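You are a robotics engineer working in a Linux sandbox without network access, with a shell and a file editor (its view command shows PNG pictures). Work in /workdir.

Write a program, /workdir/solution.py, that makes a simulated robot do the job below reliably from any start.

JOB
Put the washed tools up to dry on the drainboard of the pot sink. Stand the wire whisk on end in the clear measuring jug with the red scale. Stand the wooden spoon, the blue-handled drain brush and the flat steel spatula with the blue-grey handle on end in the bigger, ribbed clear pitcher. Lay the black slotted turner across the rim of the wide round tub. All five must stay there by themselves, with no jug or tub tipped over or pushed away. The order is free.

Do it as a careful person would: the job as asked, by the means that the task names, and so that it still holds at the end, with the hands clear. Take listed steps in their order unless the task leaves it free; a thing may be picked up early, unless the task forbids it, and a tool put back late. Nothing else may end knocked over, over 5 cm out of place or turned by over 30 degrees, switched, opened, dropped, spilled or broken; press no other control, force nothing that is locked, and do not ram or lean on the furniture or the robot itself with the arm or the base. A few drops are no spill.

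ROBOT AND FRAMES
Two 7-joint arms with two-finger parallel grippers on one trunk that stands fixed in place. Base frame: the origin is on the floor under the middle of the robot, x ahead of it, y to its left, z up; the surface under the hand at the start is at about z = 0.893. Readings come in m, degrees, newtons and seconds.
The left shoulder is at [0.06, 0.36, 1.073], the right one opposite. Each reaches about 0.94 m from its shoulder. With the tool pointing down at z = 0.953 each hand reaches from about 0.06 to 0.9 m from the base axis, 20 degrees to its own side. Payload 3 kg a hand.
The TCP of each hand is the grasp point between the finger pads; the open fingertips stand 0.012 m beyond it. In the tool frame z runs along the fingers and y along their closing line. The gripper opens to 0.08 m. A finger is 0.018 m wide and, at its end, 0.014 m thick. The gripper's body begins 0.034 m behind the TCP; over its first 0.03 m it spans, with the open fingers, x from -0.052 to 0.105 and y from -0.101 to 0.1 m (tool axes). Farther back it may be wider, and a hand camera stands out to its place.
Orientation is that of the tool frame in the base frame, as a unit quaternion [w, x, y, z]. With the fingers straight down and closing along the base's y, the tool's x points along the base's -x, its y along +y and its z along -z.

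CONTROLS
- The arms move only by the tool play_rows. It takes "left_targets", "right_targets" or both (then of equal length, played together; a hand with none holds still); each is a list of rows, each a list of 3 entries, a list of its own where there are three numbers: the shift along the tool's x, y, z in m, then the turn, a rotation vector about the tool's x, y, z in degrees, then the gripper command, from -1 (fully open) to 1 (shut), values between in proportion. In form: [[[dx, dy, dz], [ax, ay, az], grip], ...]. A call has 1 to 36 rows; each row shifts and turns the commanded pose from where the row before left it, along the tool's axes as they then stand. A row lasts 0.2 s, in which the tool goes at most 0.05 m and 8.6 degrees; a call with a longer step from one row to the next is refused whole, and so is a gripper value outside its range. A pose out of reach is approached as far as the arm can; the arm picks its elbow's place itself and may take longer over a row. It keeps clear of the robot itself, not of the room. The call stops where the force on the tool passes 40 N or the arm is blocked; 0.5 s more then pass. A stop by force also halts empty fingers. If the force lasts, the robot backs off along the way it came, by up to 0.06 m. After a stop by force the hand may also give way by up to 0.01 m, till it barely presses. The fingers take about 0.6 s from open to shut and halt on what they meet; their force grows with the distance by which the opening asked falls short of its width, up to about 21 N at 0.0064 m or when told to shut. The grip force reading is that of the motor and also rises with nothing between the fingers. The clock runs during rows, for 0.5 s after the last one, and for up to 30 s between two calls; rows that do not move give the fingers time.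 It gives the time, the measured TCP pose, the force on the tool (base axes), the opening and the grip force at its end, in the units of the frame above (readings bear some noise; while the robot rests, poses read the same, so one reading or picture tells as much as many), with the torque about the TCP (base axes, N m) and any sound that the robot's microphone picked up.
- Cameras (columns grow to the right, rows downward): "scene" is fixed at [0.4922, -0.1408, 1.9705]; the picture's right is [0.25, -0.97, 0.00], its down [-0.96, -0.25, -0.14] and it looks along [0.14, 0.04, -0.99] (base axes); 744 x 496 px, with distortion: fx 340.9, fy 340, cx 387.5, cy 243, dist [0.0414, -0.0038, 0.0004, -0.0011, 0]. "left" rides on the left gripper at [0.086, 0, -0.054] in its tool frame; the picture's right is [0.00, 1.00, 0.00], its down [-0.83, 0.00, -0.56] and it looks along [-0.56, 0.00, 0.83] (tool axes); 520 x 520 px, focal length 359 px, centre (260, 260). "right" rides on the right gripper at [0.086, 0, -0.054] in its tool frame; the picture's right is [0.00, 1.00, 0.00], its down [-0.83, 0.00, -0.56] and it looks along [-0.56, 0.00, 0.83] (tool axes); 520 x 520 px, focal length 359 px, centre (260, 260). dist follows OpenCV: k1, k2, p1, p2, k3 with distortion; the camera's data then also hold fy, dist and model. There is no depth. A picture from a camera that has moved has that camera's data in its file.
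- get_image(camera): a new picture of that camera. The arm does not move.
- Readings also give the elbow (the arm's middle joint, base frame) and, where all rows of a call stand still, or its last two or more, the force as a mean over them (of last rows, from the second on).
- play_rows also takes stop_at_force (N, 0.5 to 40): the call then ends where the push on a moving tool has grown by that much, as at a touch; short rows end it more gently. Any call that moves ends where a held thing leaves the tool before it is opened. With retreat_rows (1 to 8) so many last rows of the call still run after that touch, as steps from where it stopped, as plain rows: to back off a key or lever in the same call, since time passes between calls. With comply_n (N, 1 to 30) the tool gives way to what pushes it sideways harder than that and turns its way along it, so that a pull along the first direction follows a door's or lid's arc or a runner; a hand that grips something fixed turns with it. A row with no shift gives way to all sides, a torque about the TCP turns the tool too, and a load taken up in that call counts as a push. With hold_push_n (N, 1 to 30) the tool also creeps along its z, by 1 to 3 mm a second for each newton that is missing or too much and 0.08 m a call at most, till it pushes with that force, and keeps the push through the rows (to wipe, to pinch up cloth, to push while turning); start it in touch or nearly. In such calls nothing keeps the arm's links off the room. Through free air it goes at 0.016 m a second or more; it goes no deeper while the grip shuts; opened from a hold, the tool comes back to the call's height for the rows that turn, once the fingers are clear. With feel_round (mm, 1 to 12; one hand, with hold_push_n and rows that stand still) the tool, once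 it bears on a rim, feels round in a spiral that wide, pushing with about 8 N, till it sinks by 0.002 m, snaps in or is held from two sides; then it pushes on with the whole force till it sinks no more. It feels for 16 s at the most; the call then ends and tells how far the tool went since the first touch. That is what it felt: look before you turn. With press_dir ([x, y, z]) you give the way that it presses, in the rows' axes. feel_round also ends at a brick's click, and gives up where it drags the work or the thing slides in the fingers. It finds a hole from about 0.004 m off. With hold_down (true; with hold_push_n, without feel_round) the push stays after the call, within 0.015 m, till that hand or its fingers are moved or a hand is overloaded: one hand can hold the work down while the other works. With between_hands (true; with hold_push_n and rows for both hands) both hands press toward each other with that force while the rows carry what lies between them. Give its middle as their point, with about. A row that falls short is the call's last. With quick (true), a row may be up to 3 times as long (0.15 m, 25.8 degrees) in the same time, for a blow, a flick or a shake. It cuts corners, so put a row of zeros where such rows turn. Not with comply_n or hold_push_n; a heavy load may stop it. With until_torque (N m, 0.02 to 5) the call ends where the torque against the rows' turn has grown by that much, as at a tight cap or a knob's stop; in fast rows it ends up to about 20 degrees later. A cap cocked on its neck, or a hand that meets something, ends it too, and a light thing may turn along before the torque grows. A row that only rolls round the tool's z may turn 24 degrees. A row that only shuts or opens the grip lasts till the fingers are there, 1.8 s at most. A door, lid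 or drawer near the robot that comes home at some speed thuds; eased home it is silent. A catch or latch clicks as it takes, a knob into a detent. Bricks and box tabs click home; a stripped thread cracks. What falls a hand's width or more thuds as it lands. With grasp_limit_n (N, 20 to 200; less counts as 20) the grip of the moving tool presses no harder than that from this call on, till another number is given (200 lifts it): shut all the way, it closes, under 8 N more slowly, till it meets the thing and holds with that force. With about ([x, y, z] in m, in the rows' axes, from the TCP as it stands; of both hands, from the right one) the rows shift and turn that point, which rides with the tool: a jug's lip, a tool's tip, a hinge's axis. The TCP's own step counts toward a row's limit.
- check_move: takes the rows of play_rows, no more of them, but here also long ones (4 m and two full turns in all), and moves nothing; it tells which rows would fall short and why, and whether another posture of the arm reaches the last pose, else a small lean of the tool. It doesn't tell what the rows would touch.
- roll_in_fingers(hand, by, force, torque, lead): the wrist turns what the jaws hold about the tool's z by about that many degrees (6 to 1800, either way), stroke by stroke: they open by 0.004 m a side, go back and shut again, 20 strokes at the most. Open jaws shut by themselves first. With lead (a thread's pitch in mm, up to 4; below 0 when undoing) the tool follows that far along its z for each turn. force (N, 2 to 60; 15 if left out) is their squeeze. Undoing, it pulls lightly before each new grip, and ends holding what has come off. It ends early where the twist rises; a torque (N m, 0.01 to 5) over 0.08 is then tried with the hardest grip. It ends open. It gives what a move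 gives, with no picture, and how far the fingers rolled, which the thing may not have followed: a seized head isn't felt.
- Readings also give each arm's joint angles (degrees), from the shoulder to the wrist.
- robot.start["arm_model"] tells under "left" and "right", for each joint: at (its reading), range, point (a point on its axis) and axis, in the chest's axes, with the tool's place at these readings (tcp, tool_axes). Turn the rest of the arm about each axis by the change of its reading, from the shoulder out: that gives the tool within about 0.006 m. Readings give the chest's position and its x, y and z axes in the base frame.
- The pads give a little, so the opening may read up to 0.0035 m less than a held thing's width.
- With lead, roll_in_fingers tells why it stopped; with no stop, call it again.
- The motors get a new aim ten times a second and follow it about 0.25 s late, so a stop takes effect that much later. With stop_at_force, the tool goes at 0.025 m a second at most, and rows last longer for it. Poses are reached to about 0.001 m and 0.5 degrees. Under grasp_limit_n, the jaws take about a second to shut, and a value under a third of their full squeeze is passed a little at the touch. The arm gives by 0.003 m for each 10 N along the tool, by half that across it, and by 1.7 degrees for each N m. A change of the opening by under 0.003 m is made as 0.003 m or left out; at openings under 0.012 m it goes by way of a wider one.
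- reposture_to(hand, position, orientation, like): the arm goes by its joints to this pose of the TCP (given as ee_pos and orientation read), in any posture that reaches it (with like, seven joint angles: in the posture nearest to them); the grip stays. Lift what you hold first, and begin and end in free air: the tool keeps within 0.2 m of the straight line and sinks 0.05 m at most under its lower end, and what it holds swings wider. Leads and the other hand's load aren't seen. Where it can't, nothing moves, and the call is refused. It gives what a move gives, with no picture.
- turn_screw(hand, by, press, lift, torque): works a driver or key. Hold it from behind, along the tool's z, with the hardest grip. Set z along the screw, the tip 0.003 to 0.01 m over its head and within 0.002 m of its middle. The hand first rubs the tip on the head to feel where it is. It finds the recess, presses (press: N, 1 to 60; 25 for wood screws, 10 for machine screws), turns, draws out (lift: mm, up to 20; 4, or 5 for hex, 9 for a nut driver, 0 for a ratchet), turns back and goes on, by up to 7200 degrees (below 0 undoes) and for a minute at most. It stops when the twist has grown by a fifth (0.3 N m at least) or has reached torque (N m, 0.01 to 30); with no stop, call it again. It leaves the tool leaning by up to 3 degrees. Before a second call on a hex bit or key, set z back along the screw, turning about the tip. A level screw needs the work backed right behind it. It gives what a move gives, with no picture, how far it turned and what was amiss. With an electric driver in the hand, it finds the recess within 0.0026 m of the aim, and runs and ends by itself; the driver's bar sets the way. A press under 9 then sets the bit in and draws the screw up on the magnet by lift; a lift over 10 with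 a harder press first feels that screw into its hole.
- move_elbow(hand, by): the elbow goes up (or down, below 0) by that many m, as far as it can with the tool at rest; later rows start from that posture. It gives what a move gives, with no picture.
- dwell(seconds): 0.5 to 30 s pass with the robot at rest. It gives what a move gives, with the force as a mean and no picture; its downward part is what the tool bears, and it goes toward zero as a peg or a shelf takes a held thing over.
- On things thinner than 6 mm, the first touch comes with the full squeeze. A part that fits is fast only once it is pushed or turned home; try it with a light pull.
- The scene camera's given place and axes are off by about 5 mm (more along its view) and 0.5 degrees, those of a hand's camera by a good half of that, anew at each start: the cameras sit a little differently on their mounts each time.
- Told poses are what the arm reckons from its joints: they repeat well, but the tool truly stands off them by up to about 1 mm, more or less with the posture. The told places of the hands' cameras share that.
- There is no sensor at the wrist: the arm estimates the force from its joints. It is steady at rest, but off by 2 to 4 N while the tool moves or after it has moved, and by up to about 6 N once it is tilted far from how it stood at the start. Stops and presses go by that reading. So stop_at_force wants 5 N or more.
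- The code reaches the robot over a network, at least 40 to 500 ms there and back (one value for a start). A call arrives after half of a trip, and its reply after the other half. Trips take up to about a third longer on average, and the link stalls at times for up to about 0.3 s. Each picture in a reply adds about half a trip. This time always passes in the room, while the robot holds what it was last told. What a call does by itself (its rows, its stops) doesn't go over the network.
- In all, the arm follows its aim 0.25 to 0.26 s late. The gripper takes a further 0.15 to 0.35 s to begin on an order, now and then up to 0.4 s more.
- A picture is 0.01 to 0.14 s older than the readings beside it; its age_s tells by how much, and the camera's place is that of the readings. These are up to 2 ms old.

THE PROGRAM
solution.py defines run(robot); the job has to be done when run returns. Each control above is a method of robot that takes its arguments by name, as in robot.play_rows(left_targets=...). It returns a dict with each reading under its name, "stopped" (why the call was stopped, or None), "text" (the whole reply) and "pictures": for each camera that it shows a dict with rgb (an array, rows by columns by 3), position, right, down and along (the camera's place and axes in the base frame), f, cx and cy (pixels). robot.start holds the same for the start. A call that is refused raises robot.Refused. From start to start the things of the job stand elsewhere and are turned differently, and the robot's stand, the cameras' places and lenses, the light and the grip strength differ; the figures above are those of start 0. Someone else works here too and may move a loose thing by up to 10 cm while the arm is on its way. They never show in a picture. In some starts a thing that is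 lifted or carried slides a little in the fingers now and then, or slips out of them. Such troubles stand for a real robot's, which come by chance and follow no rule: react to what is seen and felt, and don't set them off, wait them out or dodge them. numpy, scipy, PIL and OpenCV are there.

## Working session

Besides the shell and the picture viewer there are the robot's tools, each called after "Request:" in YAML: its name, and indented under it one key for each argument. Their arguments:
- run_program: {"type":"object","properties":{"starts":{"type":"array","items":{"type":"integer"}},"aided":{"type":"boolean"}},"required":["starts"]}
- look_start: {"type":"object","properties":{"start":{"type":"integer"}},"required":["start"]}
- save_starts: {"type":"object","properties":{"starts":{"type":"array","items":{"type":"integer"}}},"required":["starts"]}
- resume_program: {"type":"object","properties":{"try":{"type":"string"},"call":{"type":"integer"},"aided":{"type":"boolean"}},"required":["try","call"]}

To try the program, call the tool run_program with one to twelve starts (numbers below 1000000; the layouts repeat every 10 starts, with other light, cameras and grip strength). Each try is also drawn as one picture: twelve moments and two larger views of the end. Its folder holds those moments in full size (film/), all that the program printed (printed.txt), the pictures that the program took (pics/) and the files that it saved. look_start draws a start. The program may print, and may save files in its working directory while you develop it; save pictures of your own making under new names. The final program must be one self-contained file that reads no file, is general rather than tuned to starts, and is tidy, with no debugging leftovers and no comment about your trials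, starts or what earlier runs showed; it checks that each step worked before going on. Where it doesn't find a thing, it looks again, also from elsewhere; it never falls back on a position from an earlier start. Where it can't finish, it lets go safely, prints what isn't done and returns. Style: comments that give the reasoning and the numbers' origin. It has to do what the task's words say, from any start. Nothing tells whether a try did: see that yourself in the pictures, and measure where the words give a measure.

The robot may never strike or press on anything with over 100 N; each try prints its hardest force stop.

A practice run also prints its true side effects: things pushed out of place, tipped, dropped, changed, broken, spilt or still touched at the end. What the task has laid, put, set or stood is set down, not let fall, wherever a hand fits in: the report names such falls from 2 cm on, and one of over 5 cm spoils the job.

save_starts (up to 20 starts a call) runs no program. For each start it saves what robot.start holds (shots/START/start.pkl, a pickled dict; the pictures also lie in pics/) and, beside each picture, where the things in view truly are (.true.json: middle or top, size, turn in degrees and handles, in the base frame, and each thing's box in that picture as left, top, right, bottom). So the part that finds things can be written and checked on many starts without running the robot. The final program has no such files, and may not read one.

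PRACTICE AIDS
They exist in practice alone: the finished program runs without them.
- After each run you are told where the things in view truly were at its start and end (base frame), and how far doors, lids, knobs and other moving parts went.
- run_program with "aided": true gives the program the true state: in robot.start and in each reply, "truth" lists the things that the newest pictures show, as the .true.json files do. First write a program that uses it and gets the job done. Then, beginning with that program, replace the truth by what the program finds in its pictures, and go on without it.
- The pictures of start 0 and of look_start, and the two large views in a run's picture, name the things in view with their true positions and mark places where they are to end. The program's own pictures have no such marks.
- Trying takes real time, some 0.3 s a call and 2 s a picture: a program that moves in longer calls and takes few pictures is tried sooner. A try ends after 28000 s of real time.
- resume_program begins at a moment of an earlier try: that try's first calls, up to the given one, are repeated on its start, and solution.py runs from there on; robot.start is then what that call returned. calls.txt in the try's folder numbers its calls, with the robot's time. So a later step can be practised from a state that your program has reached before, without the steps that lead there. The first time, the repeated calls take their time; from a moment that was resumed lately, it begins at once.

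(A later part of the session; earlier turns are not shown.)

View /tmp/m0.png

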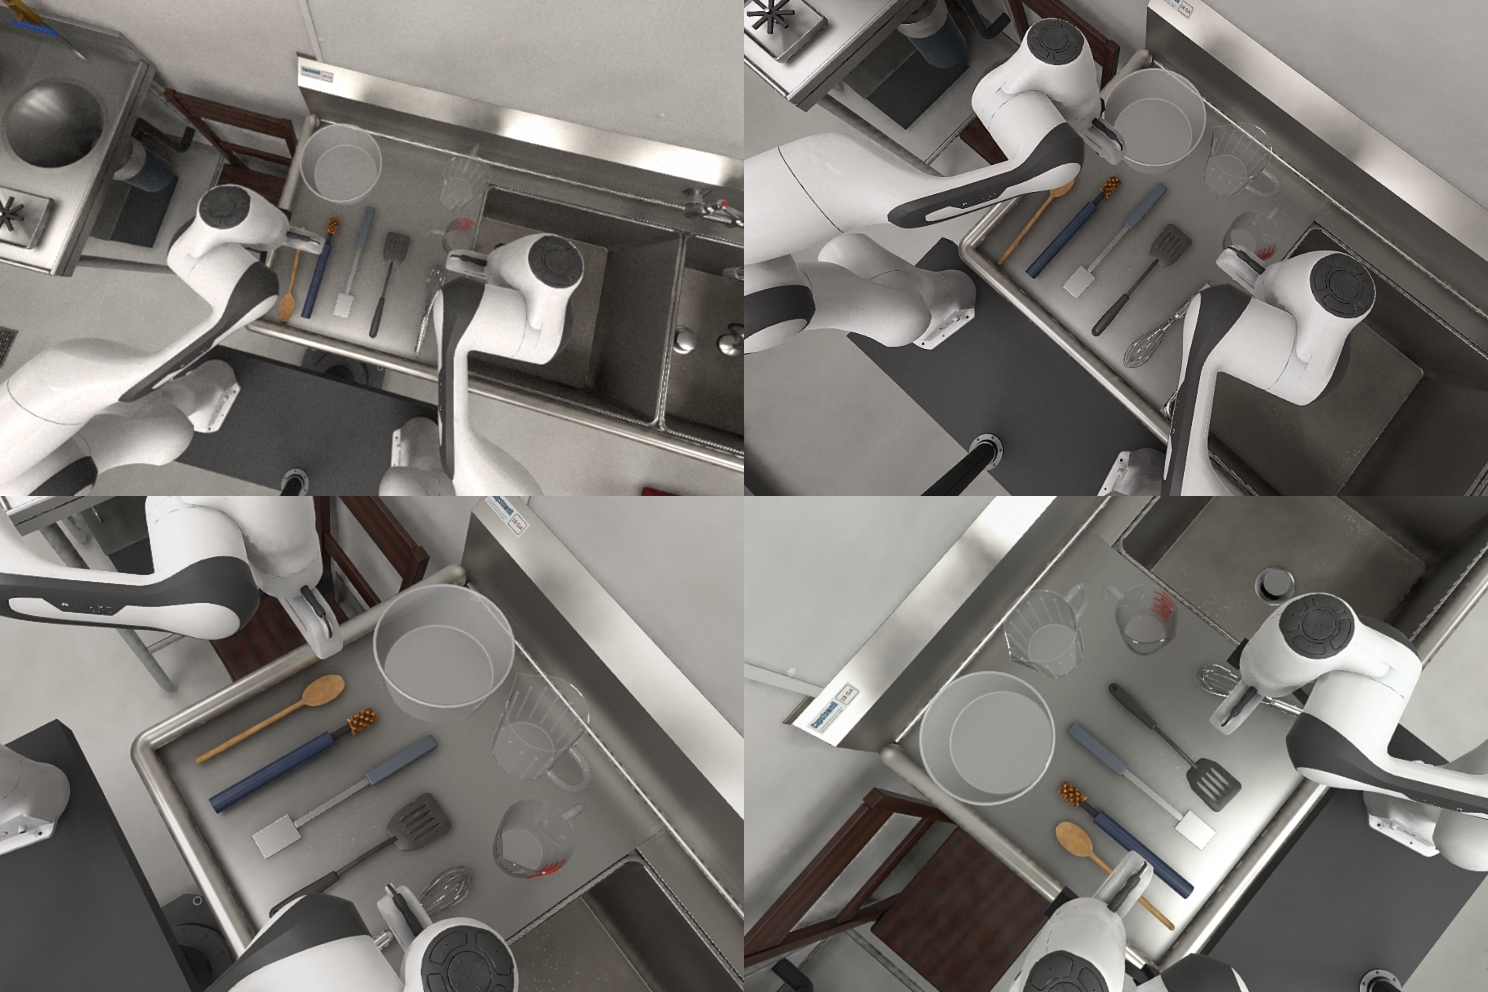

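View /tmp/m1.png

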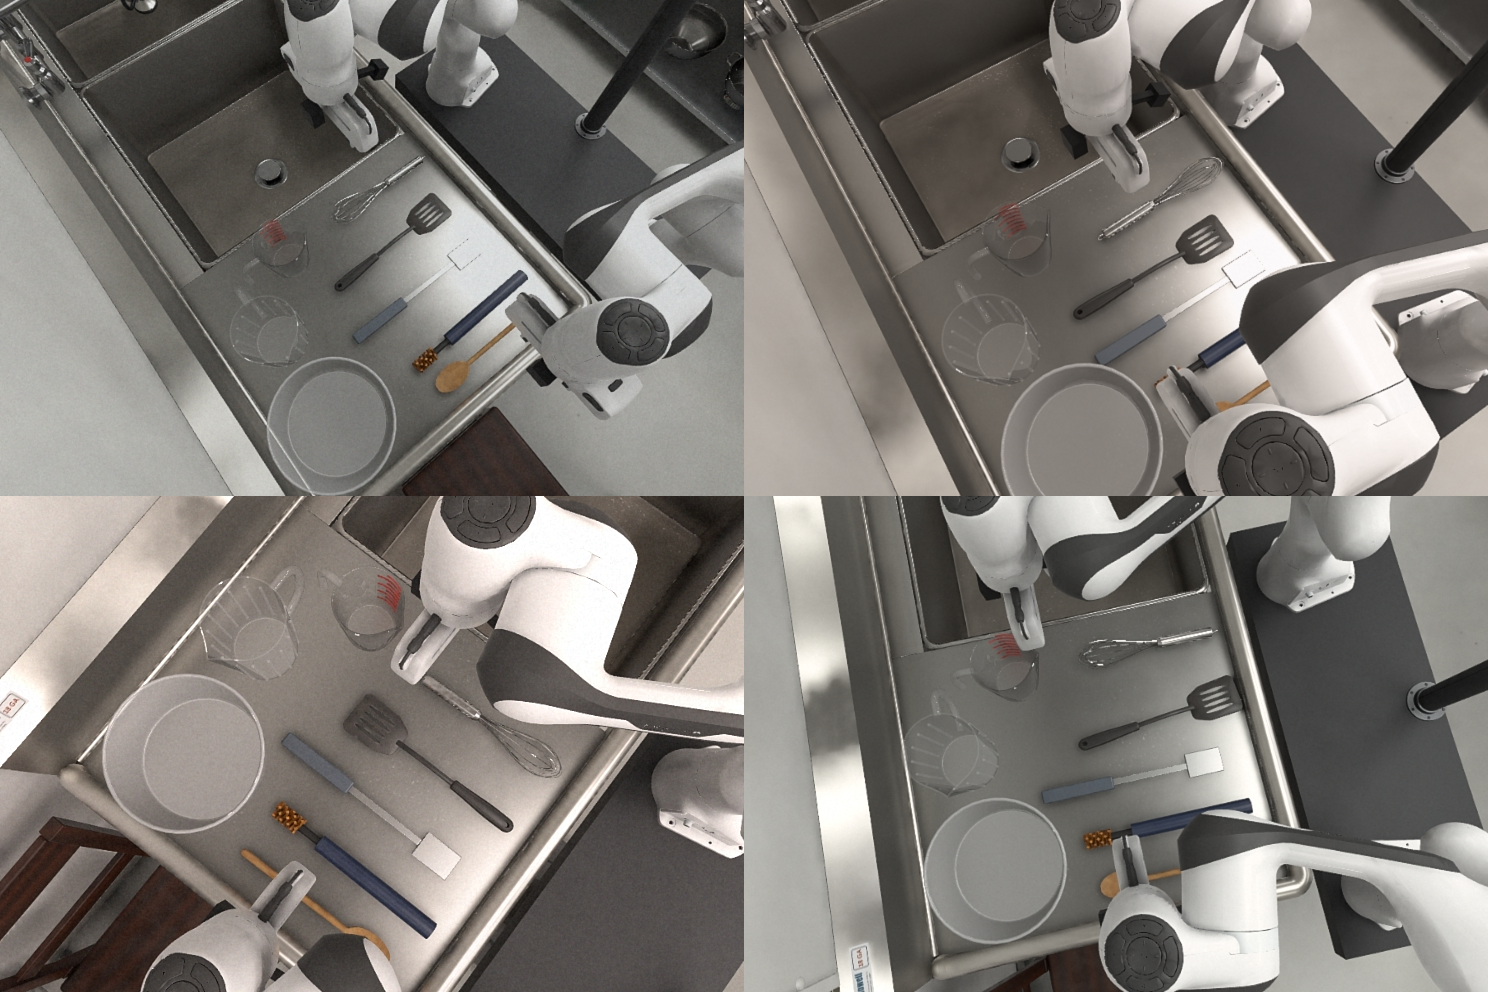

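```bash
mkdir -p /workdir/dev && cd /workdir/dev && cat > lib0.py <<'EOF'
import time, pickle, os
import numpy as np
import cv2
from scipy.spatial.transform import Rotation as Rot

def unit(v):
    v=np.asarray(v,float); return v/np.linalg.norm(v)
def quat2R(q): return Rot.from_quat([q[1],q[2],q[3],q[0]]).as_matrix()
def R2quat(R):
    x,y,z,w=Rot.from_matrix(R).as_quat(); return [float(w),float(x),float(y),float(z)]
def rot(axis,deg): return Rot.from_rotvec(unit(axis)*np.radians(deg)).as_matrix()
DOWN=np.array([[-1.,0,0],[0,1,0],[0,0,-1]])
CAM_P=np.array([0.086,0,-0.054]); CAM_ALONG=unit([-0.5620,0,0.8271])
def pitched(yaw,pitch):
    "pitch>0: fingers swing forward"
    return rot([0,0,1],yaw)@rot([0,1,0],-pitch)@DOWN
def view_pose(target,yaw,tilt,dist):
    "camera looks at target; tilt from straight down (>0 looks forward along yaw)"
    R=pitched(yaw,tilt-34.2)
    cam=np.asarray(target)-dist*(R@CAM_ALONG)
    return cam-R@CAM_P,R
class Bot:
    def __init__(s,robot):
        s.r=robot; s.last=robot.start; s.grip={'left':-1,'right':-1}; s.n=0; s.log=[]
    def pose(s,h):
        return np.array(s.last[h+'_ee_pos']),quat2R(s.last[h+'_orientation'])
    def rows(s,h,ways,step=0.04,turn=7.,grip=None):
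        p,R=s.pose(h); out=[]
        g=s.grip[h] if grip is None else grip
        for p1,R1 in ways:
            p1=np.asarray(p1,float)
            rv=Rot.from_matrix(R.T@R1).as_rotvec()
            n=max(1,int(np.ceil(max(np.linalg.norm(p1-p)/step,np.degrees(np.linalg.norm(rv))/turn))))
            d=(p1-p)/n; dR=Rot.from_rotvec(rv/n).as_matrix()
            for i in range(n):
                out.append([(R.T@d).tolist(),np.degrees(rv/n).tolist(),g]); R=R@dR
            p,R=p1,R1
        return out
    def go(s,h,ways,step=0.04,turn=7.,**kw):
        rows=s.rows(h,ways,step,turn)
        for i in range(0,len(rows),36):
            t=time.time()
            s.last=s.r.play_rows(**{h+'_targets':rows[i:i+36]},**kw)
            if s.last['stopped']: print('STOPPED',s.last['stopped']); break
        p,R=s.pose(h)
        print(h,'t',s.last['clock'],'err',np.round(p-ways[-1][0],4),round(np.degrees(Rot.from_matrix(R.T@ways[-1][1]).magnitude()),2),'q',s.last[h+'_joint angles'],'F',s.last[h+'_force'],'T',s.last[h+'_torque'],'open',s.last[h+'_opening'],list(s.last.get('pictures',{})))
        return s.last
    def setgrip(s,h,g,n=1):
        s.grip[h]=g
        s.last=s.r.play_rows(**{h+'_targets':[[[0,0,0],[0,0,0],g]]*n})
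        print('grip',h,s.last[h+'_opening'],s.last[h+'_gripper_force'],s.last['clock'])
    def snap(s,cam,tag=''):
        r=s.r.get_image(camera=cam); s.n+=1
        pic=r['pictures'][cam]
        s.log.append(dict(tag=tag,cam=cam,pic=pic,truth=r.get('truth'),read={k:v for k,v in s.last.items() if k not in('pictures','truth')}))
        return r
    def save(s):
        pickle.dump(s.log,open('log.pkl','wb'))
def truth(r):
    t=r['truth']
    if isinstance(t,dict): t=t['things']
    return {o['name']:o for o in t}
EOF
cat > e1.py <<'EOF'
def run(robot):
    b=Bot(robot); print(os.getcwd(), list(robot.start.keys()))
    T=truth(robot.start); print(robot.start['truth'])
    r=b.go('left',[([0.45,0.50,1.25],DOWN)]); print(r['text']); print(r.keys())
    b.go('right',[([0.45,-0.50,1.25],DOWN)])
    t=time.time(); r=b.snap('scene','clear'); print(time.time()-t, r['text'], r.keys())
    print(robot.check_move(right_targets=b.rows('right',[([1.2,-0.3,1.25],DOWN)],step=1,turn=90)))
    jug=np.array(T['measure sink']['top']); pit=np.array(T['pitcher sink']['top']); tub=np.array(T['round tub']['centre'])
    for name,c,h in (('jug',jug,0.07),('pit',pit,0.08)):
        for yaw,tilt,dist in ((10,10,0.33),(10,35,0.33),(45,50,0.30),(10,60,0.30)):
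            b.go('right',[view_pose(c+[0,0,h],yaw,tilt,dist)]); b.snap('right',name)
        b.go('right',[([0.5,-0.3,1.25],DOWN)])
    for y in (-0.2,-0.05):
        b.go('right',[view_pose([0.47,y,0.9],0,5,0.36)]); b.snap('right','tools')
    b.go('right',[([0.45,-0.50,1.25],DOWN)])
    b.go('left',[view_pose([0.47,0.12,0.9],0,5,0.36)]); b.snap('left','tools')
    b.go('left',[view_pose(tub,-10,20,0.42)]); b.snap('left','tub')
    b.go('left',[view_pose(tub,-10,55,0.42)]); b.snap('left','tub')
    # side views of the tools and of the other hand
    b.go('right',[([0.5,-0.15,1.05],DOWN)])
    b.go('left',[view_pose([0.5,-0.15,1.10],-90,85,0.42)]); b.snap('left','hand')
    b.snap('scene','hand')
    b.go('right',[([0.5,-0.15,1.05],pitched(90,0))]); b.snap('left','hand')
    b.save()
EOF
cat lib0.py e1.py > ../solution.py
```

```text
(no output)
```

Request:
run_program:
  starts: [3]
  aided: true

```text
start 3: the program ran to its end; ended at 48 s after 39 calls; force stops 0; side effects: turner lies in round tub, not on its rim; picture: runs/002_start3/film.png
truly, at the start (base frame, m): whisk middle [0.438, -0.293, 0.92], turned 18.0 degrees; measure sink top [0.7, -0.25, 0.897], turned 0.0 degrees; wooden spoon middle [0.438, 0.157, 0.901], turned -2.0 degrees; pitcher sink top [0.82, -0.11, 0.897], turned -90.0 degrees; drain brush middle [0.47, 0.09, 0.908], turned -90.0 degrees; grey-handled spatula middle [0.517, -0.01, 0.898], turned 0.0 degrees; turner middle [0.521, -0.112, 0.903], turned 175.0 degrees; round tub middle [0.78, 0.1, 0.947], turned -90.0 degrees; measuring jug middle [0.726, -0.25, 0.961], turned 0.0 degrees; pitcher middle [0.82, -0.142, 0.977], turned -90.0 degrees
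truly, at the end (base frame, m): whisk middle [0.438, -0.293, 0.92], turned 18.0 degrees; measure sink top [0.7, -0.25, 0.897], turned 0.0 degrees; wooden spoon middle [0.438, 0.157, 0.901], turned -2.0 degrees; pitcher sink top [0.82, -0.11, 0.897], turned -90.0 degrees; drain brush middle [0.47, 0.09, 0.908], turned -90.0 degrees; grey-handled spatula middle [0.517, -0.01, 0.898], turned 0.0 degrees; turner middle [0.521, -0.112, 0.903], turned 175.0 degrees; round tub middle [0.78, 0.1, 0.947], turned -90.0 degrees; measuring jug middle [0.726, -0.25, 0.961], turned 0.0 degrees; pitcher middle [0.82, -0.142, 0.977], turned -90.0 degrees
1.7 err [ 0.0004 -0.      0.0003] 0.36 q [6.2, -8.1, -7.2, 122.0, 12.2, 55.8, -51.8] F [-2.5, -1.1, 0.8] T [0.24, -0.17, -0.03] open 0.08 []
right t 13.7 err [-0.0003 -0.0008 -0.001 ] 0.54 q [1.9, -22.9, 7.8, 146.3, 6.0, 30.2, -4.6] F [0.0, -1.3, -0.5] T [0.29, -0.15, 0.06] open 0.08 []
right t 15.4 err [0.0008 0.0009 0.0011] 0.28 q [-1.7, -20.2, 7.7, 113.3, 2.7, 87.0, 5.4] F [-0.4, 0.0, 0.2] T [0.02, -0.01, -0.11] open 0.08 []
right t 17.5 err [-0.1351 -0.0793  0.0117] 11.18 q [11.6, 46.2, 11.0, 22.4, -6.1, 125.6, 11.9] F [0.1, -0.9, -0.9] T [0.04, -0.09, -0.15] open 0.08 []
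right t 19.1 err [-0.0016 -0.0004  0.0007] 0.4 q [11.0, 29.8, 13.3, 59.1, -6.8, 91.5, 12.3] F [-0.3, -0.3, 1.0] T [0.0, -0.08, 0.02] open 0.08 []
right t 21.1 err [ 0.0005  0.001  -0.0002] 0.61 q [-4.2, 15.4, 17.6, 92.8, 5.1, 59.0, -35.3] F [-1.3, -0.5, -0.5] T [0.2, -0.22, -0.07] open 0.08 []
right t 23.0 err [ 0.0004 -0.0004 -0.001 ] 0.24 q [4.9, 3.6, 16.1, 116.3, -10.0, 35.3, 17.9] F [1.6, 0.4, -0.9] T [0.23, 0.07, 0.05] open 0.08 []
right t 25.1 err [-0.0007  0.0008  0.0014] 0.28 q [-0.5, -20.6, 6.8, 113.7, 2.3, 86.7, 5.9] F [0.2, 0.3, -0.8] T [0.04, 0.06, -0.01] open 0.08 []
right t 27.0 err [ 0.0003 -0.0002  0.0003] 0.4 q [3.8, 0.1, 12.7, 101.6, 8.1, 106.5, 16.7] F [-0.4, 1.0, -0.5] T [-0.26, 0.09, 0.01] open 0.08 []
right t 28.6 err [-0.0002  0.001  -0.0008] 0.16 q [12.5, 11.4, 19.6, 88.8, 12.0, 105.2, 33.3] F [-0.1, 1.1, 0.6] T [-0.1, -0.19, 0.1] open 0.08 []
right t 31.7 err [ 0.001  -0.0012  0.0015] 0.16 q [-7.2, -25.7, -9.8, 117.8, -4.1, 87.5, -15.8] F [-0.2, 0.6, -0.2] T [-0.05, -0.02, 0.05] open 0.08 []
left t 34.4 err [ 0.      0.     -0.0001] 0.33 q [17.7, 4.7, 6.6, 96.2, 11.3, 105.6, 24.9] F [0.0, -2.2, 0.0] T [0.06, 0.11, -0.21] open 0.08 []
left t 36.3 err [-0.0708  0.0037 -0.0317] 5.67 q [19.0, 45.0, 5.8, 23.0, 2.5, 129.9, 18.2] F [-1.2, 0.6, -0.2] T [-0.16, -0.04, 0.03] open 0.08 []
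left t 38.6 err [-0.0005  0.0002 -0.0008] 0.34 q [18.0, -17.2, 7.1, 129.0, -4.4, 48.3, 17.6] F [-0.2, -0.6, -1.3] T [0.16, -0.21, 0.29] open 0.08 []
right t 41.6 err [-0.0009 -0.0003 -0.0007] 0.34 q [6.8, -9.4, 18.3, 132.1, 3.3, 56.8, 22.9] F [-0.2, -1.3, 0.2] T [0.11, -0.07, 0.03] open 0.08 []
left t 44.8 err [ 0.0008 -0.0002 -0.0002] 0.22 q [53.7, -26.9, -40.3, 135.3, 38.7, 57.4, -94.8] F [1.1, -0.9, 3.7] T [0.28, 0.11, -0.09] open 0.08 []
right t 48.2 err [ 0.0006  0.0004 -0.0012] 0.27 q [13.7, -8.8, 11.5, 131.9, 2.3, 56.9, -66.3] F [-0.8, -0.5, 2.5] T [0.21, 0.0, 0.11] open 0.08 []
```

```bash
cd /workdir; ls -R runs/002_start3 | head -70; head -c 5000 runs/002_start3/printed.txt | cut -c1-900; head -8 runs/002_start3/calls.txt | cut -c1-300
```

```text
runs/002_start3:
calls.txt
film
film.png
log.pkl
pics
printed.txt
solution.py

runs/002_start3/film:
00_0s.png
01_5s.png
02_10s.png
03_10s.png
04_15s.png
05_21s.png
06_27s.png
07_34s.png
08_42s.png
09_42s.png
10_45s.png
11_48s.png

runs/002_start3/pics:
000_left.json
000_left.png
000_right.json
000_right.png
000_scene.json
000_scene.png
003_scene.json
003_scene.png
006_right.json
006_right.png
008_right.json
008_right.png
011_right.json
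011_right.png
013_right.json
013_right.png
017_right.json
017_right.png
019_right.json
019_right.png
022_right.json
022_right.png
024_right.json
024_right.png
028_right.json
028_right.png
030_right.json
030_right.png
034_left.json
034_left.png
036_left.json
036_left.png
038_left.json
038_left.png
042_left.json
042_left.png
043_scene.json
043_scene.png
045_left.json
045_left.png
/workdir/runs/002_start3 ['stopped', 'text', 'clock', 'left_ee_pos', 'left_orientation', 'left_force', 'left_torque', 'left_opening', 'left_gripper_force', 'left_joint angles', 'left_elbow', 'right_ee_pos', 'right_orientation', 'right_force', 'right_torque', 'right_opening', 'right_gripper_force', 'right_joint angles', 'right_elbow', 'chest position', 'chest axes', 'truth', 'pictures', 'arm_model']
[{'name': 'whisk', 'centre': [0.438, -0.293, 0.92], 'size': [0.289, 0.056, 0.053], 'yaw': 18.0, 'tilt': 0, 'foot_top_z': [0.893, 0.946], 'handles': [[0.362, -0.319, 0.907]]}, {'name': 'measure sink', 'top': [0.7, -0.25, 0.897], 'size': [0.059, 0.059], 'yaw': 0.0}, {'name': 'wooden spoon', 'centre': [0.438, 0.157, 0.901], 'size': [0.299, 0.048, 0.016], 'yaw': -2.0, 'tilt': 0, 'foot_top_z': [0.893, 0.909], 'handles': [[0.379, 0.159, 0.899]]}, {'name': 'pitcher sink', 'top': [0.82, -0.11, 0.897], 'size': [0.08, 0.08], 'yaw': -90.0}, {'name': 'drain brush', 'centre': [0.47, 0.09, 0.908], 'size': [0.03, 0.32, 0.03], 'yaw': -90.0, 'tilt': 0, 'foot_top_z': [0.893, 0.923]}, {'name': 'grey-handled spatula', 'centre': [0.517, -0.01, 0.898], 'size': [0.012, 0.048, 0.355], 'yaw': 0.0, 'tilt': 89, 'foot_top_z': [0.89, 0.907], 'handles': [[0.64, -0.01, 0.9]]}, {'name': 'turner', 'centre': [0.521, -0.1
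left t 2.4 err [-0.0008  0.0008 -0.0004] 0.26 q [3.1, -27.0, -17.6, 118.2, -7.7, 87.8, -12.5] F [-0.6, -1.6, 0.0] T [0.08, -0.12, 0.03] open 0.08 []
clock: 2.4
left_ee_pos: [0.4492, 0.5008, 1.2496]
left_orientation: [-0.001, 0.0, 1.0, -0.002]
left_force: [-0.6, -1.6, 0.0]
left_torque: [0.08, -0.12, 0.03]
left_opening: 0.08
left_gripper_force: 0.1
left_joint angles: [3.1, -27.0, -17.6, 118.2, -7.7, 87.8, -12.5]
left_elbow: [-0.0119, 0.3888, 1.3898]
right_ee_pos: [0.4815, -0.2385, 1.1518]
right_orientation: [-0.001, -0.001, 1.0, 0.0]
right_force: [-0.4, 0.1, -0.7]
right_torque: [0.02, -0.01, -0.05]
right_opening: 0.08
right_gripper_force: 0.2
right_joint angles: [6.1, -22.0, 8.7, 129.4, 3.4, 72.5, 13.1]
right_elbow: [0.0159, -0.3521, 1.397]
left joints allow a turn about the tool's z of: [260.0, -140.0]
chest position: [0.0, -0.0003, 1.0729]
chest axes: [[1.0, 0.0, 0.0001], [0.0, 1.0, 0.0002], [-0.0001, -0.0002, 1.0]]
dict_keys(['stopped', 'text', 'clock', 'left_ee_pos', 'left_orientation', 'left_force', 'left_torque', 'left_opening', 'left_gripper_force', 'left_joint angles', 'left_elbow', 'right_ee_pos', 'right_orientation', 'right_force', 'right_torque', 'right_opening', 'right_gripper_force', 'right_joint angles', 'right_elbow', "left joints allow a turn about the tool's z of", 'chest position', 'chest axes', 'truth', 'pictures'])
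right t 4.6 err [-0.0007 -0.0002  0.0005] 0.2 q [-4.2, -26.2, -12.0, 118.2, -5.2, 87.6, -14.9] F [0.2, 0.4, 0.2] T [-0.04, 0.19, -0.04] open 0.08 []
1.549506664276123 taken dict_keys(['stopped', 'text', 'taken', 'truth', 'pictures'])
{'stopped': None, 'text': 'right hand would fall short: row 1 (row 1: the arm is stretched; short by 0.462 m and 0.0 degrees; no clear posture reaches the last pose from here)', 'right hand would fall short': 'row 1 (row 1: the arm is stretched; short by 0.462 m and 0.0 degrees; no clear posture reaches the last pose from here)', 'truth': [{'name': 'whisk', 'centre': [0.438, -0.293, 0.92], 'size': [0.289, 0.056, 0.053], 'yaw': 18.0, 'tilt': 0, 'foot_top_z': [0.893, 0.946], 'handles': [[0.362, -0.319, 0.907]]}, {'name': 'measure sink', 'top': [0.7, -0.25, 0.897], 'size': [0.059, 0.059], 'yaw': 0.0}, {'name': 'wooden spoon', 'centre': [0.438, 0.157, 0.901], 'size': [0.299, 0.048, 0.016], 'yaw': -2.0, 'tilt': 0, 'foot_top_z': [0.893, 0.909], 'handles': [[0.379, 0.159, 0.899]]}, {'name': 'pitcher sink', 'top': [0.82, -0.11, 0.897], 'size': [0.08, 0.08], 'yaw': -90.0}, {'name': 'drain brush',
right t 7.6 err [-0.
1 2.4 s play_rows
2 4.6 s play_rows
3 4.7 s get_image
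4 4.8 s check_move
5 7.6 s play_rows
6 7.7 s get_image
7 9.6 s play_rows
8 9.7 s get_image
```

View /workdir/runs/002_start3/film.png

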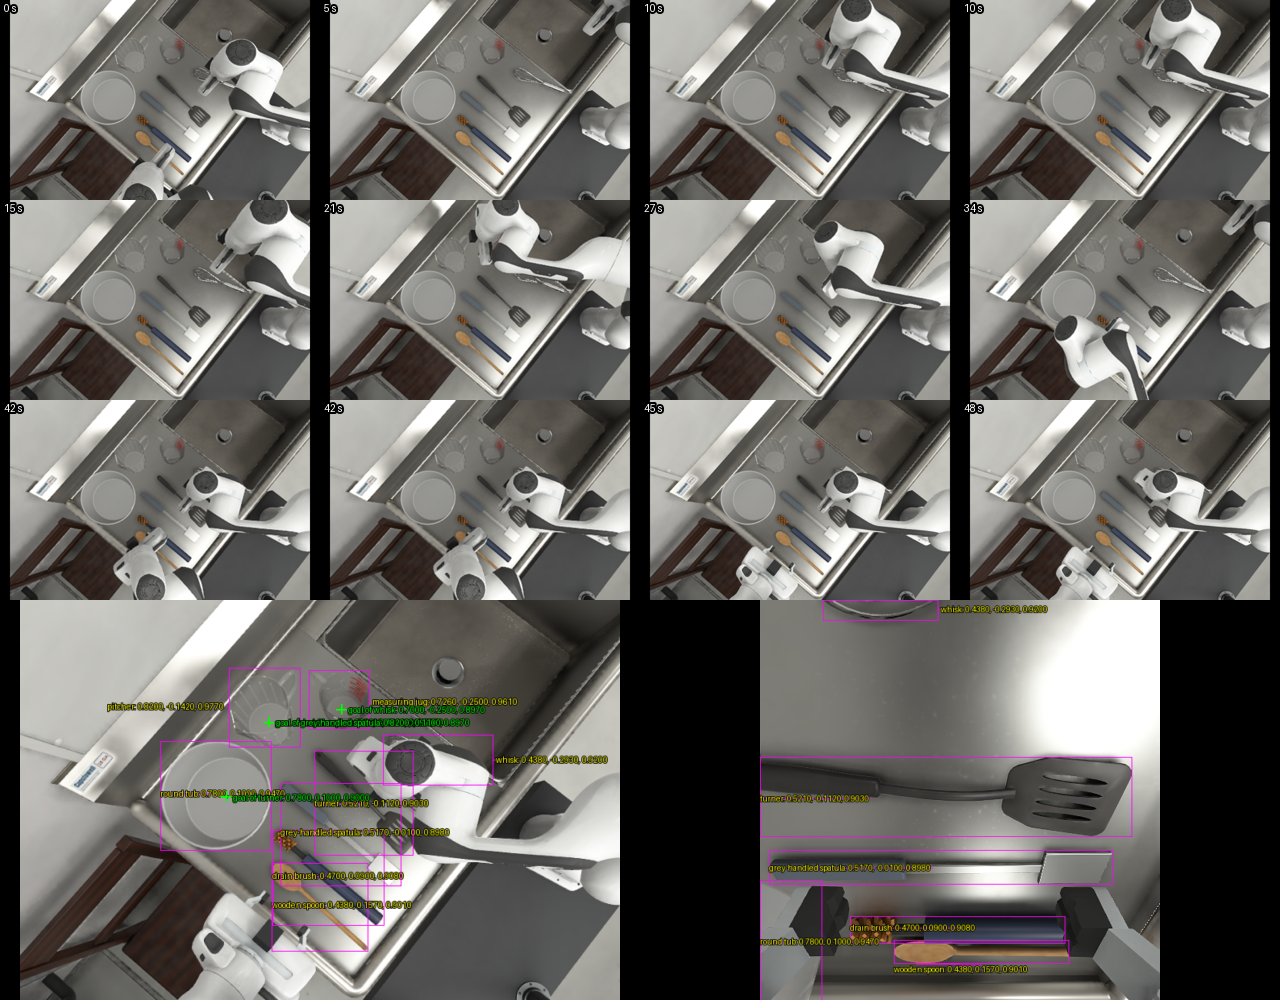

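```bash
cd /workdir; cat > dev/mont.py <<'EOF'
import sys
from PIL import Image, ImageDraw
def mont(files,out,cols=3,scale=1.0):
    ims=[Image.open(f).convert('RGB') if isinstance(f,str) else Image.fromarray(f) for f in files]
    ims=[i.resize((int(i.width*scale),int(i.height*scale)),Image.LANCZOS) if scale!=1 else i for i in ims]
    w=max(i.width for i in ims); h=max(i.height for i in ims)
    W=Image.new('RGB',(w*cols,h*((len(ims)+cols-1)//cols)))
    for k,i in enumerate(ims):
        if isinstance(files[k],str): ImageDraw.Draw(i).text((3,3),files[k].split('/')[-1],fill=(255,255,0))
        W.paste(i,(w*(k%cols),h*(k//cols)))
    W.save(out)
if __name__=='__main__':
    mont(sys.argv[4:],sys.argv[1],int(sys.argv[2]),float(sys.argv[3]))
EOF
P=runs/002_start3/pics; python3 dev/mont.py /tmp/a.png 3 1 $P/006_right.png $P/008_right.png $P/013_right.png $P/019_right.png $P/022_right.png $P/024_right.png;  python3 dev/mont.py /tmp/b.png 3 1 $P/028_right.png $P/030_right.png $P/034_left.png $P/038_left.png $P/042_left.png $P/045_left.png
```

```text
(no output)
```

View /tmp/a.png

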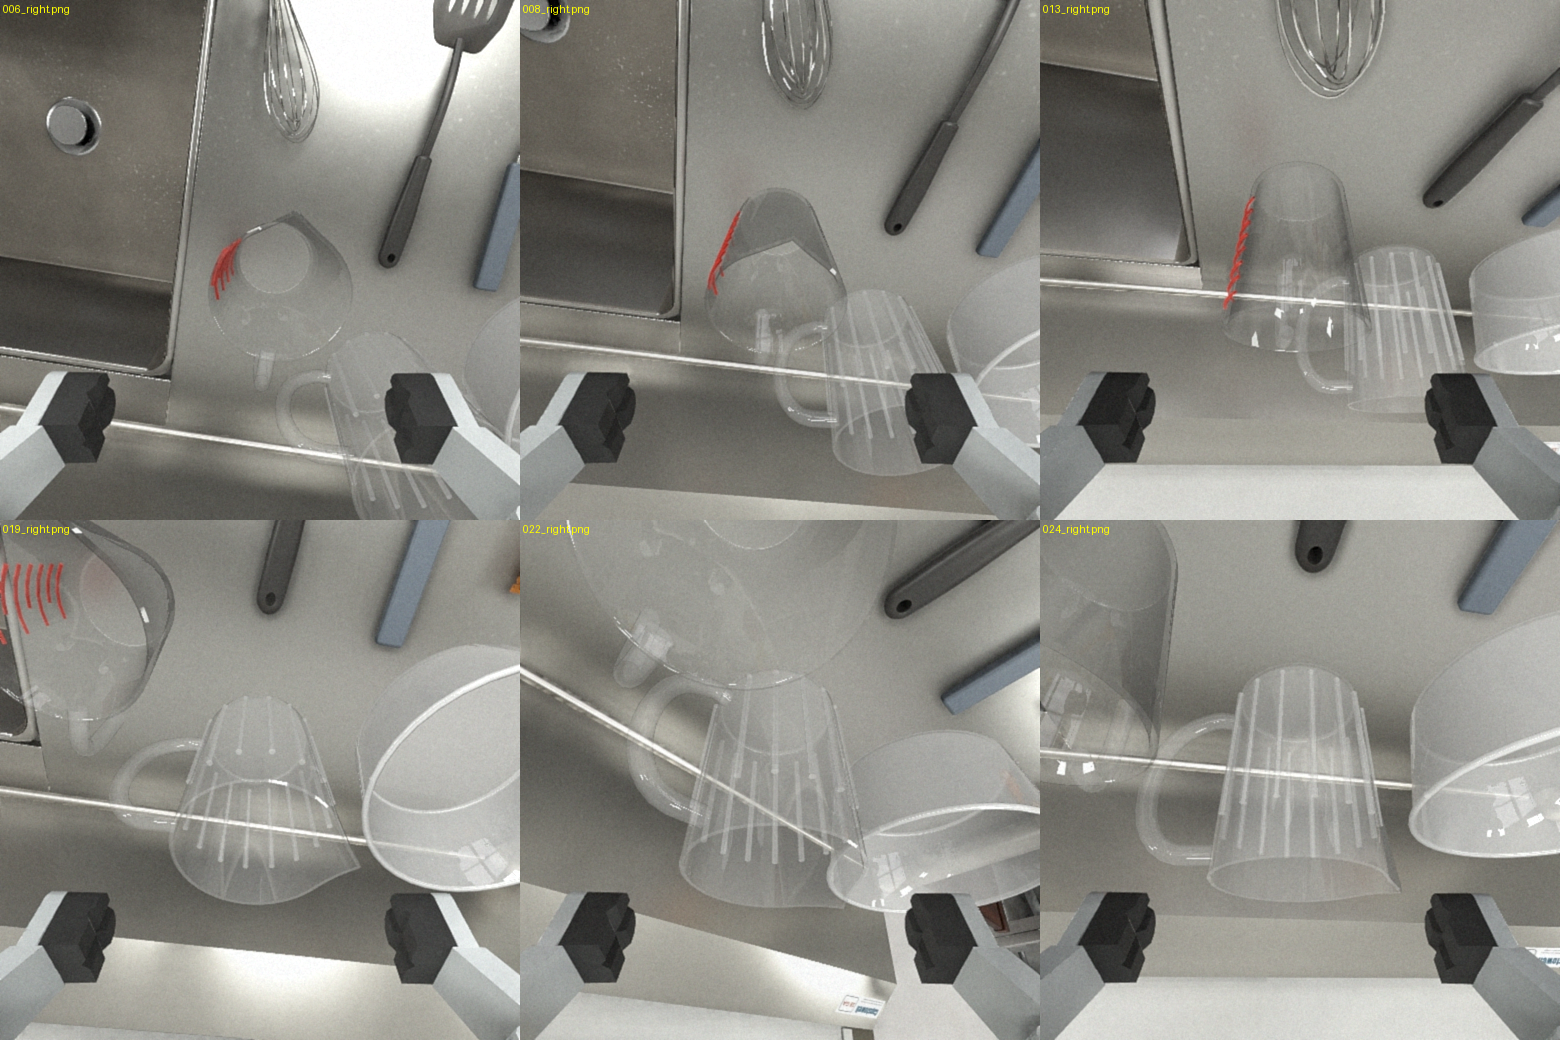

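View /tmp/b.png

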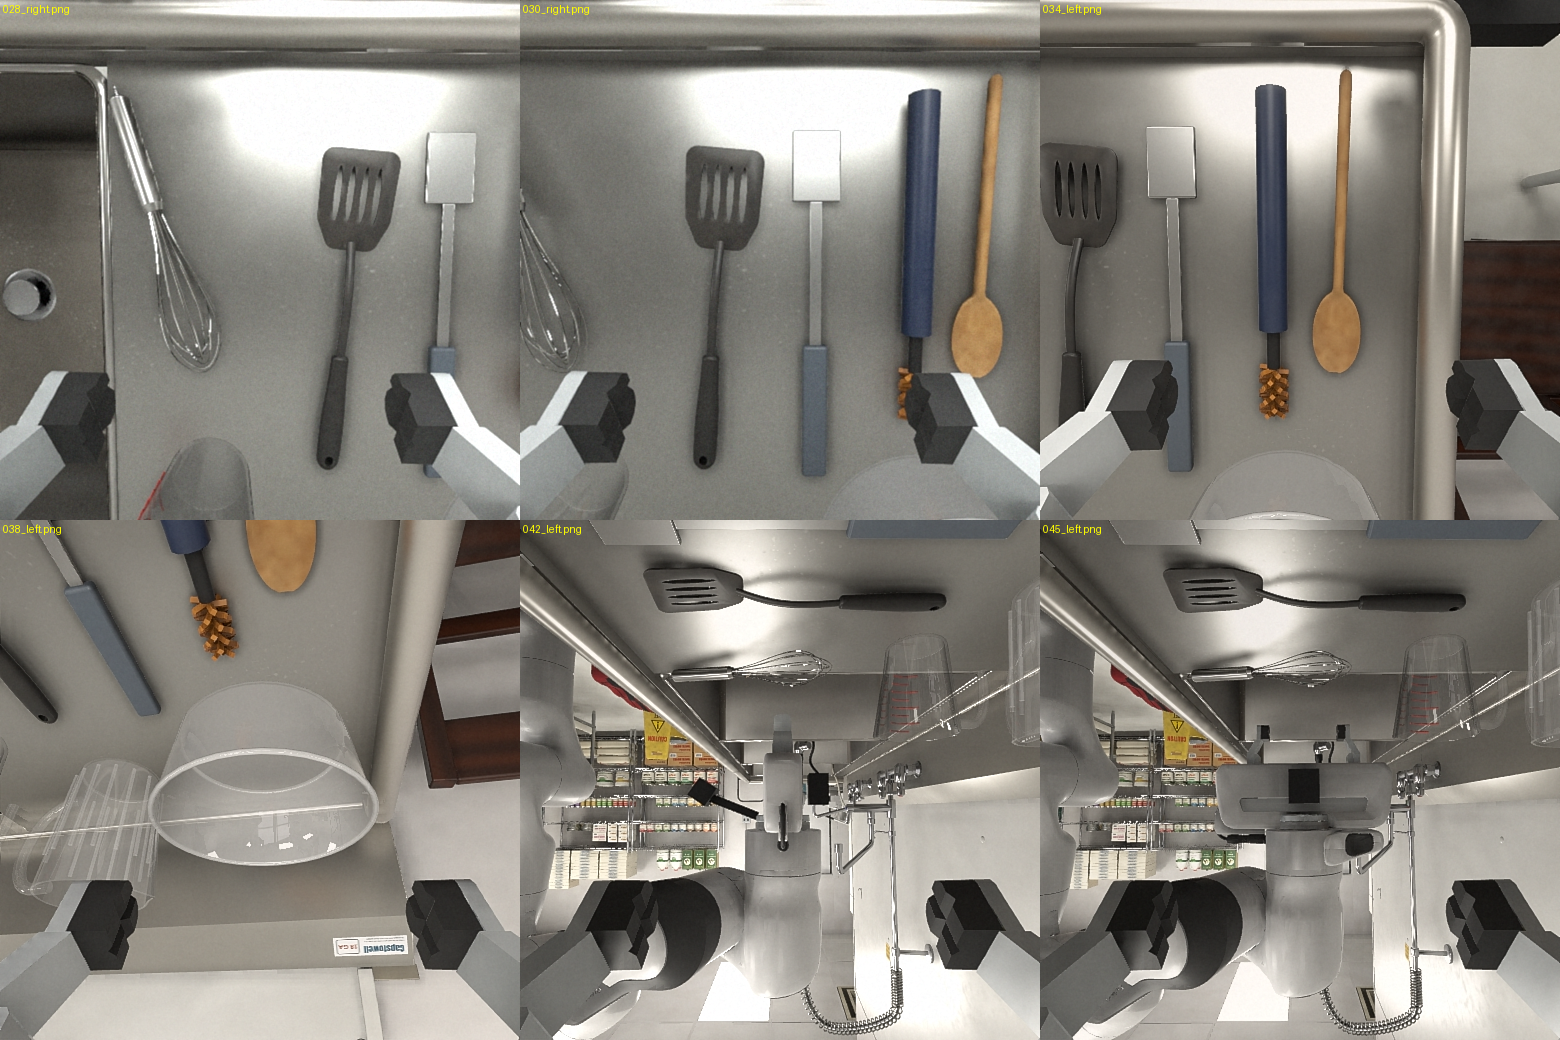

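```bash
cd /workdir; cat > dev/cam.py <<'EOF'
import numpy as np, cv2, json, pickle
from PIL import Image
def load(path):
    d=json.load(open(path.replace('.png','.json')))
    d={k:(np.array(v) if isinstance(v,list) else v) for k,v in d.items()}
    d['rgb']=np.array(Image.open(path).convert('RGB')); return d
def project(pic,P):
    P=np.asarray(P,float)-pic['position']
    z=np.maximum(P@pic['along'],1e-3); x=P@pic['right']/z; y=P@pic['down']/z
    if 'dist' in pic:
        k1,k2,p1,p2,k3=pic['dist']; r2=x*x+y*y; g=1+k1*r2+k2*r2**2+k3*r2**3
        x,y=x*g+2*p1*x*y+p2*(r2+2*x*x),y*g+p1*(r2+2*y*y)+2*p2*x*y
    return np.stack([pic['cx']+pic['f']*x,pic['cy']+pic.get('fy',pic['f'])*y],-1)
def ray(pic,u,v):
    d=pic['along']+pic['right']*(u-pic['cx'])/pic['f']+pic['down']*(v-pic['cy'])/pic['f']; return d/np.linalg.norm(d)
def onplane(pic,u,v,z):
    d=ray(pic,u,v); return pic['position']+d*(z-pic['position'][2])/d[2]
def plane(pic,o,a,b,na,nb):
    i,j=np.meshgrid(np.arange(na),np.arange(nb))
    P=np.asarray(o)+i[...,None]*np.asarray(a)+j[...,None]*np.asarray(b)
    uv=project(pic,P).astype(np.float32)-0.5
    return cv2.remap(pic['rgb'],uv[...,0],uv[...,1],cv2.INTER_CUBIC)
EOF
cat > /tmp/t.py <<'EOF'
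import sys; sys.path.insert(0,'/workdir/dev')
from cam import *
P='/workdir/runs/002_start3/pics/'
out=[]
def strip(f,c,yaw,z,half=0.05,vert=False):
    pic=load(P+f); a=np.array([np.cos(np.radians(yaw)),np.sin(np.radians(yaw)),0]); b=np.array([a[1],-a[0],0]) if not vert else np.array([0,0,-1.])
    s=0.0003; o=np.array([c[0],c[1],z])-a*0.2-b*half
    im=plane(pic,o,a*s,b*s,int(0.4/s),int(2*half/s)).copy()
    for k in range(-20,21):
        x=int((0.2+k*0.01)/s); cv2.line(im,(x,0),(x,12 if k%5 else 25),(255,255,0),1)
        if k%5==0: cv2.putText(im,str(k),(x+2,35),0,0.45,(255,255,0),1)
    for k in range(-5,6):
        y=int((half+k*0.01)/s); cv2.line(im,(0,y),(15 if k else 40,y),(255,255,0),1)
    out.append(im)
strip('028_right.png',[0.438,-0.293],18,0.912,0.035)
strip('030_right.png',[0.521,-0.112],175,0.905,0.045)
strip('030_right.png',[0.517,-0.01],0,0.902,0.03)
strip('034_left.png',[0.47,0.09],0,0.908,0.022)
strip('034_left.png',[0.438,0.157],-2,0.901,0.03)
Image.fromarray(np.vstack(out)).save('/tmp/a.png')
EOF
python3 /tmp/t.py
```

```text
(no output)
```

View /tmp/a.png

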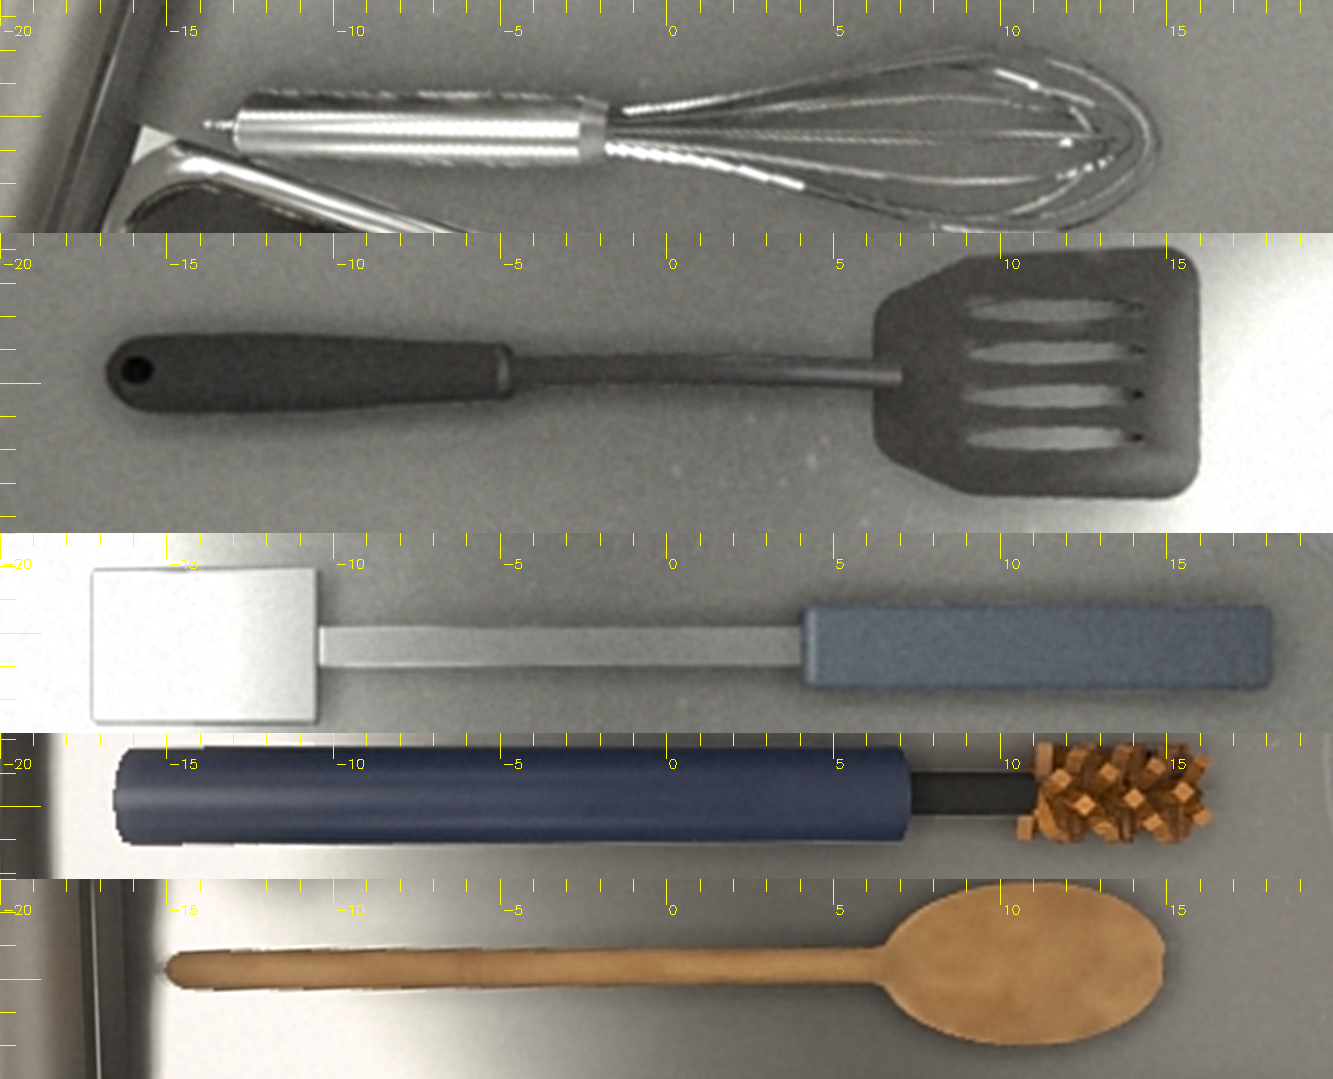

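```bash
cd /workdir; cat > /tmp/t.py <<'EOF'
import sys; sys.path.insert(0,'/workdir/dev')
from cam import *
from mont import mont
P='/workdir/runs/002_start3/pics/'
def ov(f,c,circ,K=2.2,half=115):
    pic=load(P+f); im=pic['rgb'].astype(np.float32)
    uv=project(pic,[c[0],c[1],0.97]); 
    g=cv2.cvtColor(pic['rgb'],cv2.COLOR_RGB2GRAY).astype(np.float32)
    m=cv2.GaussianBlur(im,(0,0),12); im=np.clip(128+(im-m)*4,0,255).astype(np.uint8)
    M=np.array([[K,0,half*K-K*uv[0]+(K-1)/2],[0,K,half*K-K*uv[1]+(K-1)/2]])
    im=cv2.warpAffine(im,M,(int(2*half*K),)*2,flags=cv2.INTER_CUBIC)
    t=np.linspace(0,2*np.pi,48)
    for r,z in circ:
        q=(project(pic,np.c_[c[0]+r*np.cos(t),c[1]+r*np.sin(t),0*t+z])-uv+half)*K-0.5
        for p in q: cv2.circle(im,(int(round(p[0])),int(round(p[1]))),1,(255,0,255),-1)
    return im
J=[(0.036,0.893),(0.056,1.028)]; Q=[(0.044,0.893),(0.063,1.06)]
mont([ov('006_right.png',[.7,-.25],J),ov('008_right.png',[.7,-.25],J),ov('013_right.png',[.7,-.25],J),ov('019_right.png',[.82,-.11],Q),ov('024_right.png',[.82,-.11],Q),ov('038_left.png',[.78,.1],[(0.095,0.893),(0.115,1.001)])],'/tmp/a.png')
EOF
python3 /tmp/t.py
```

```text
(no output)
```

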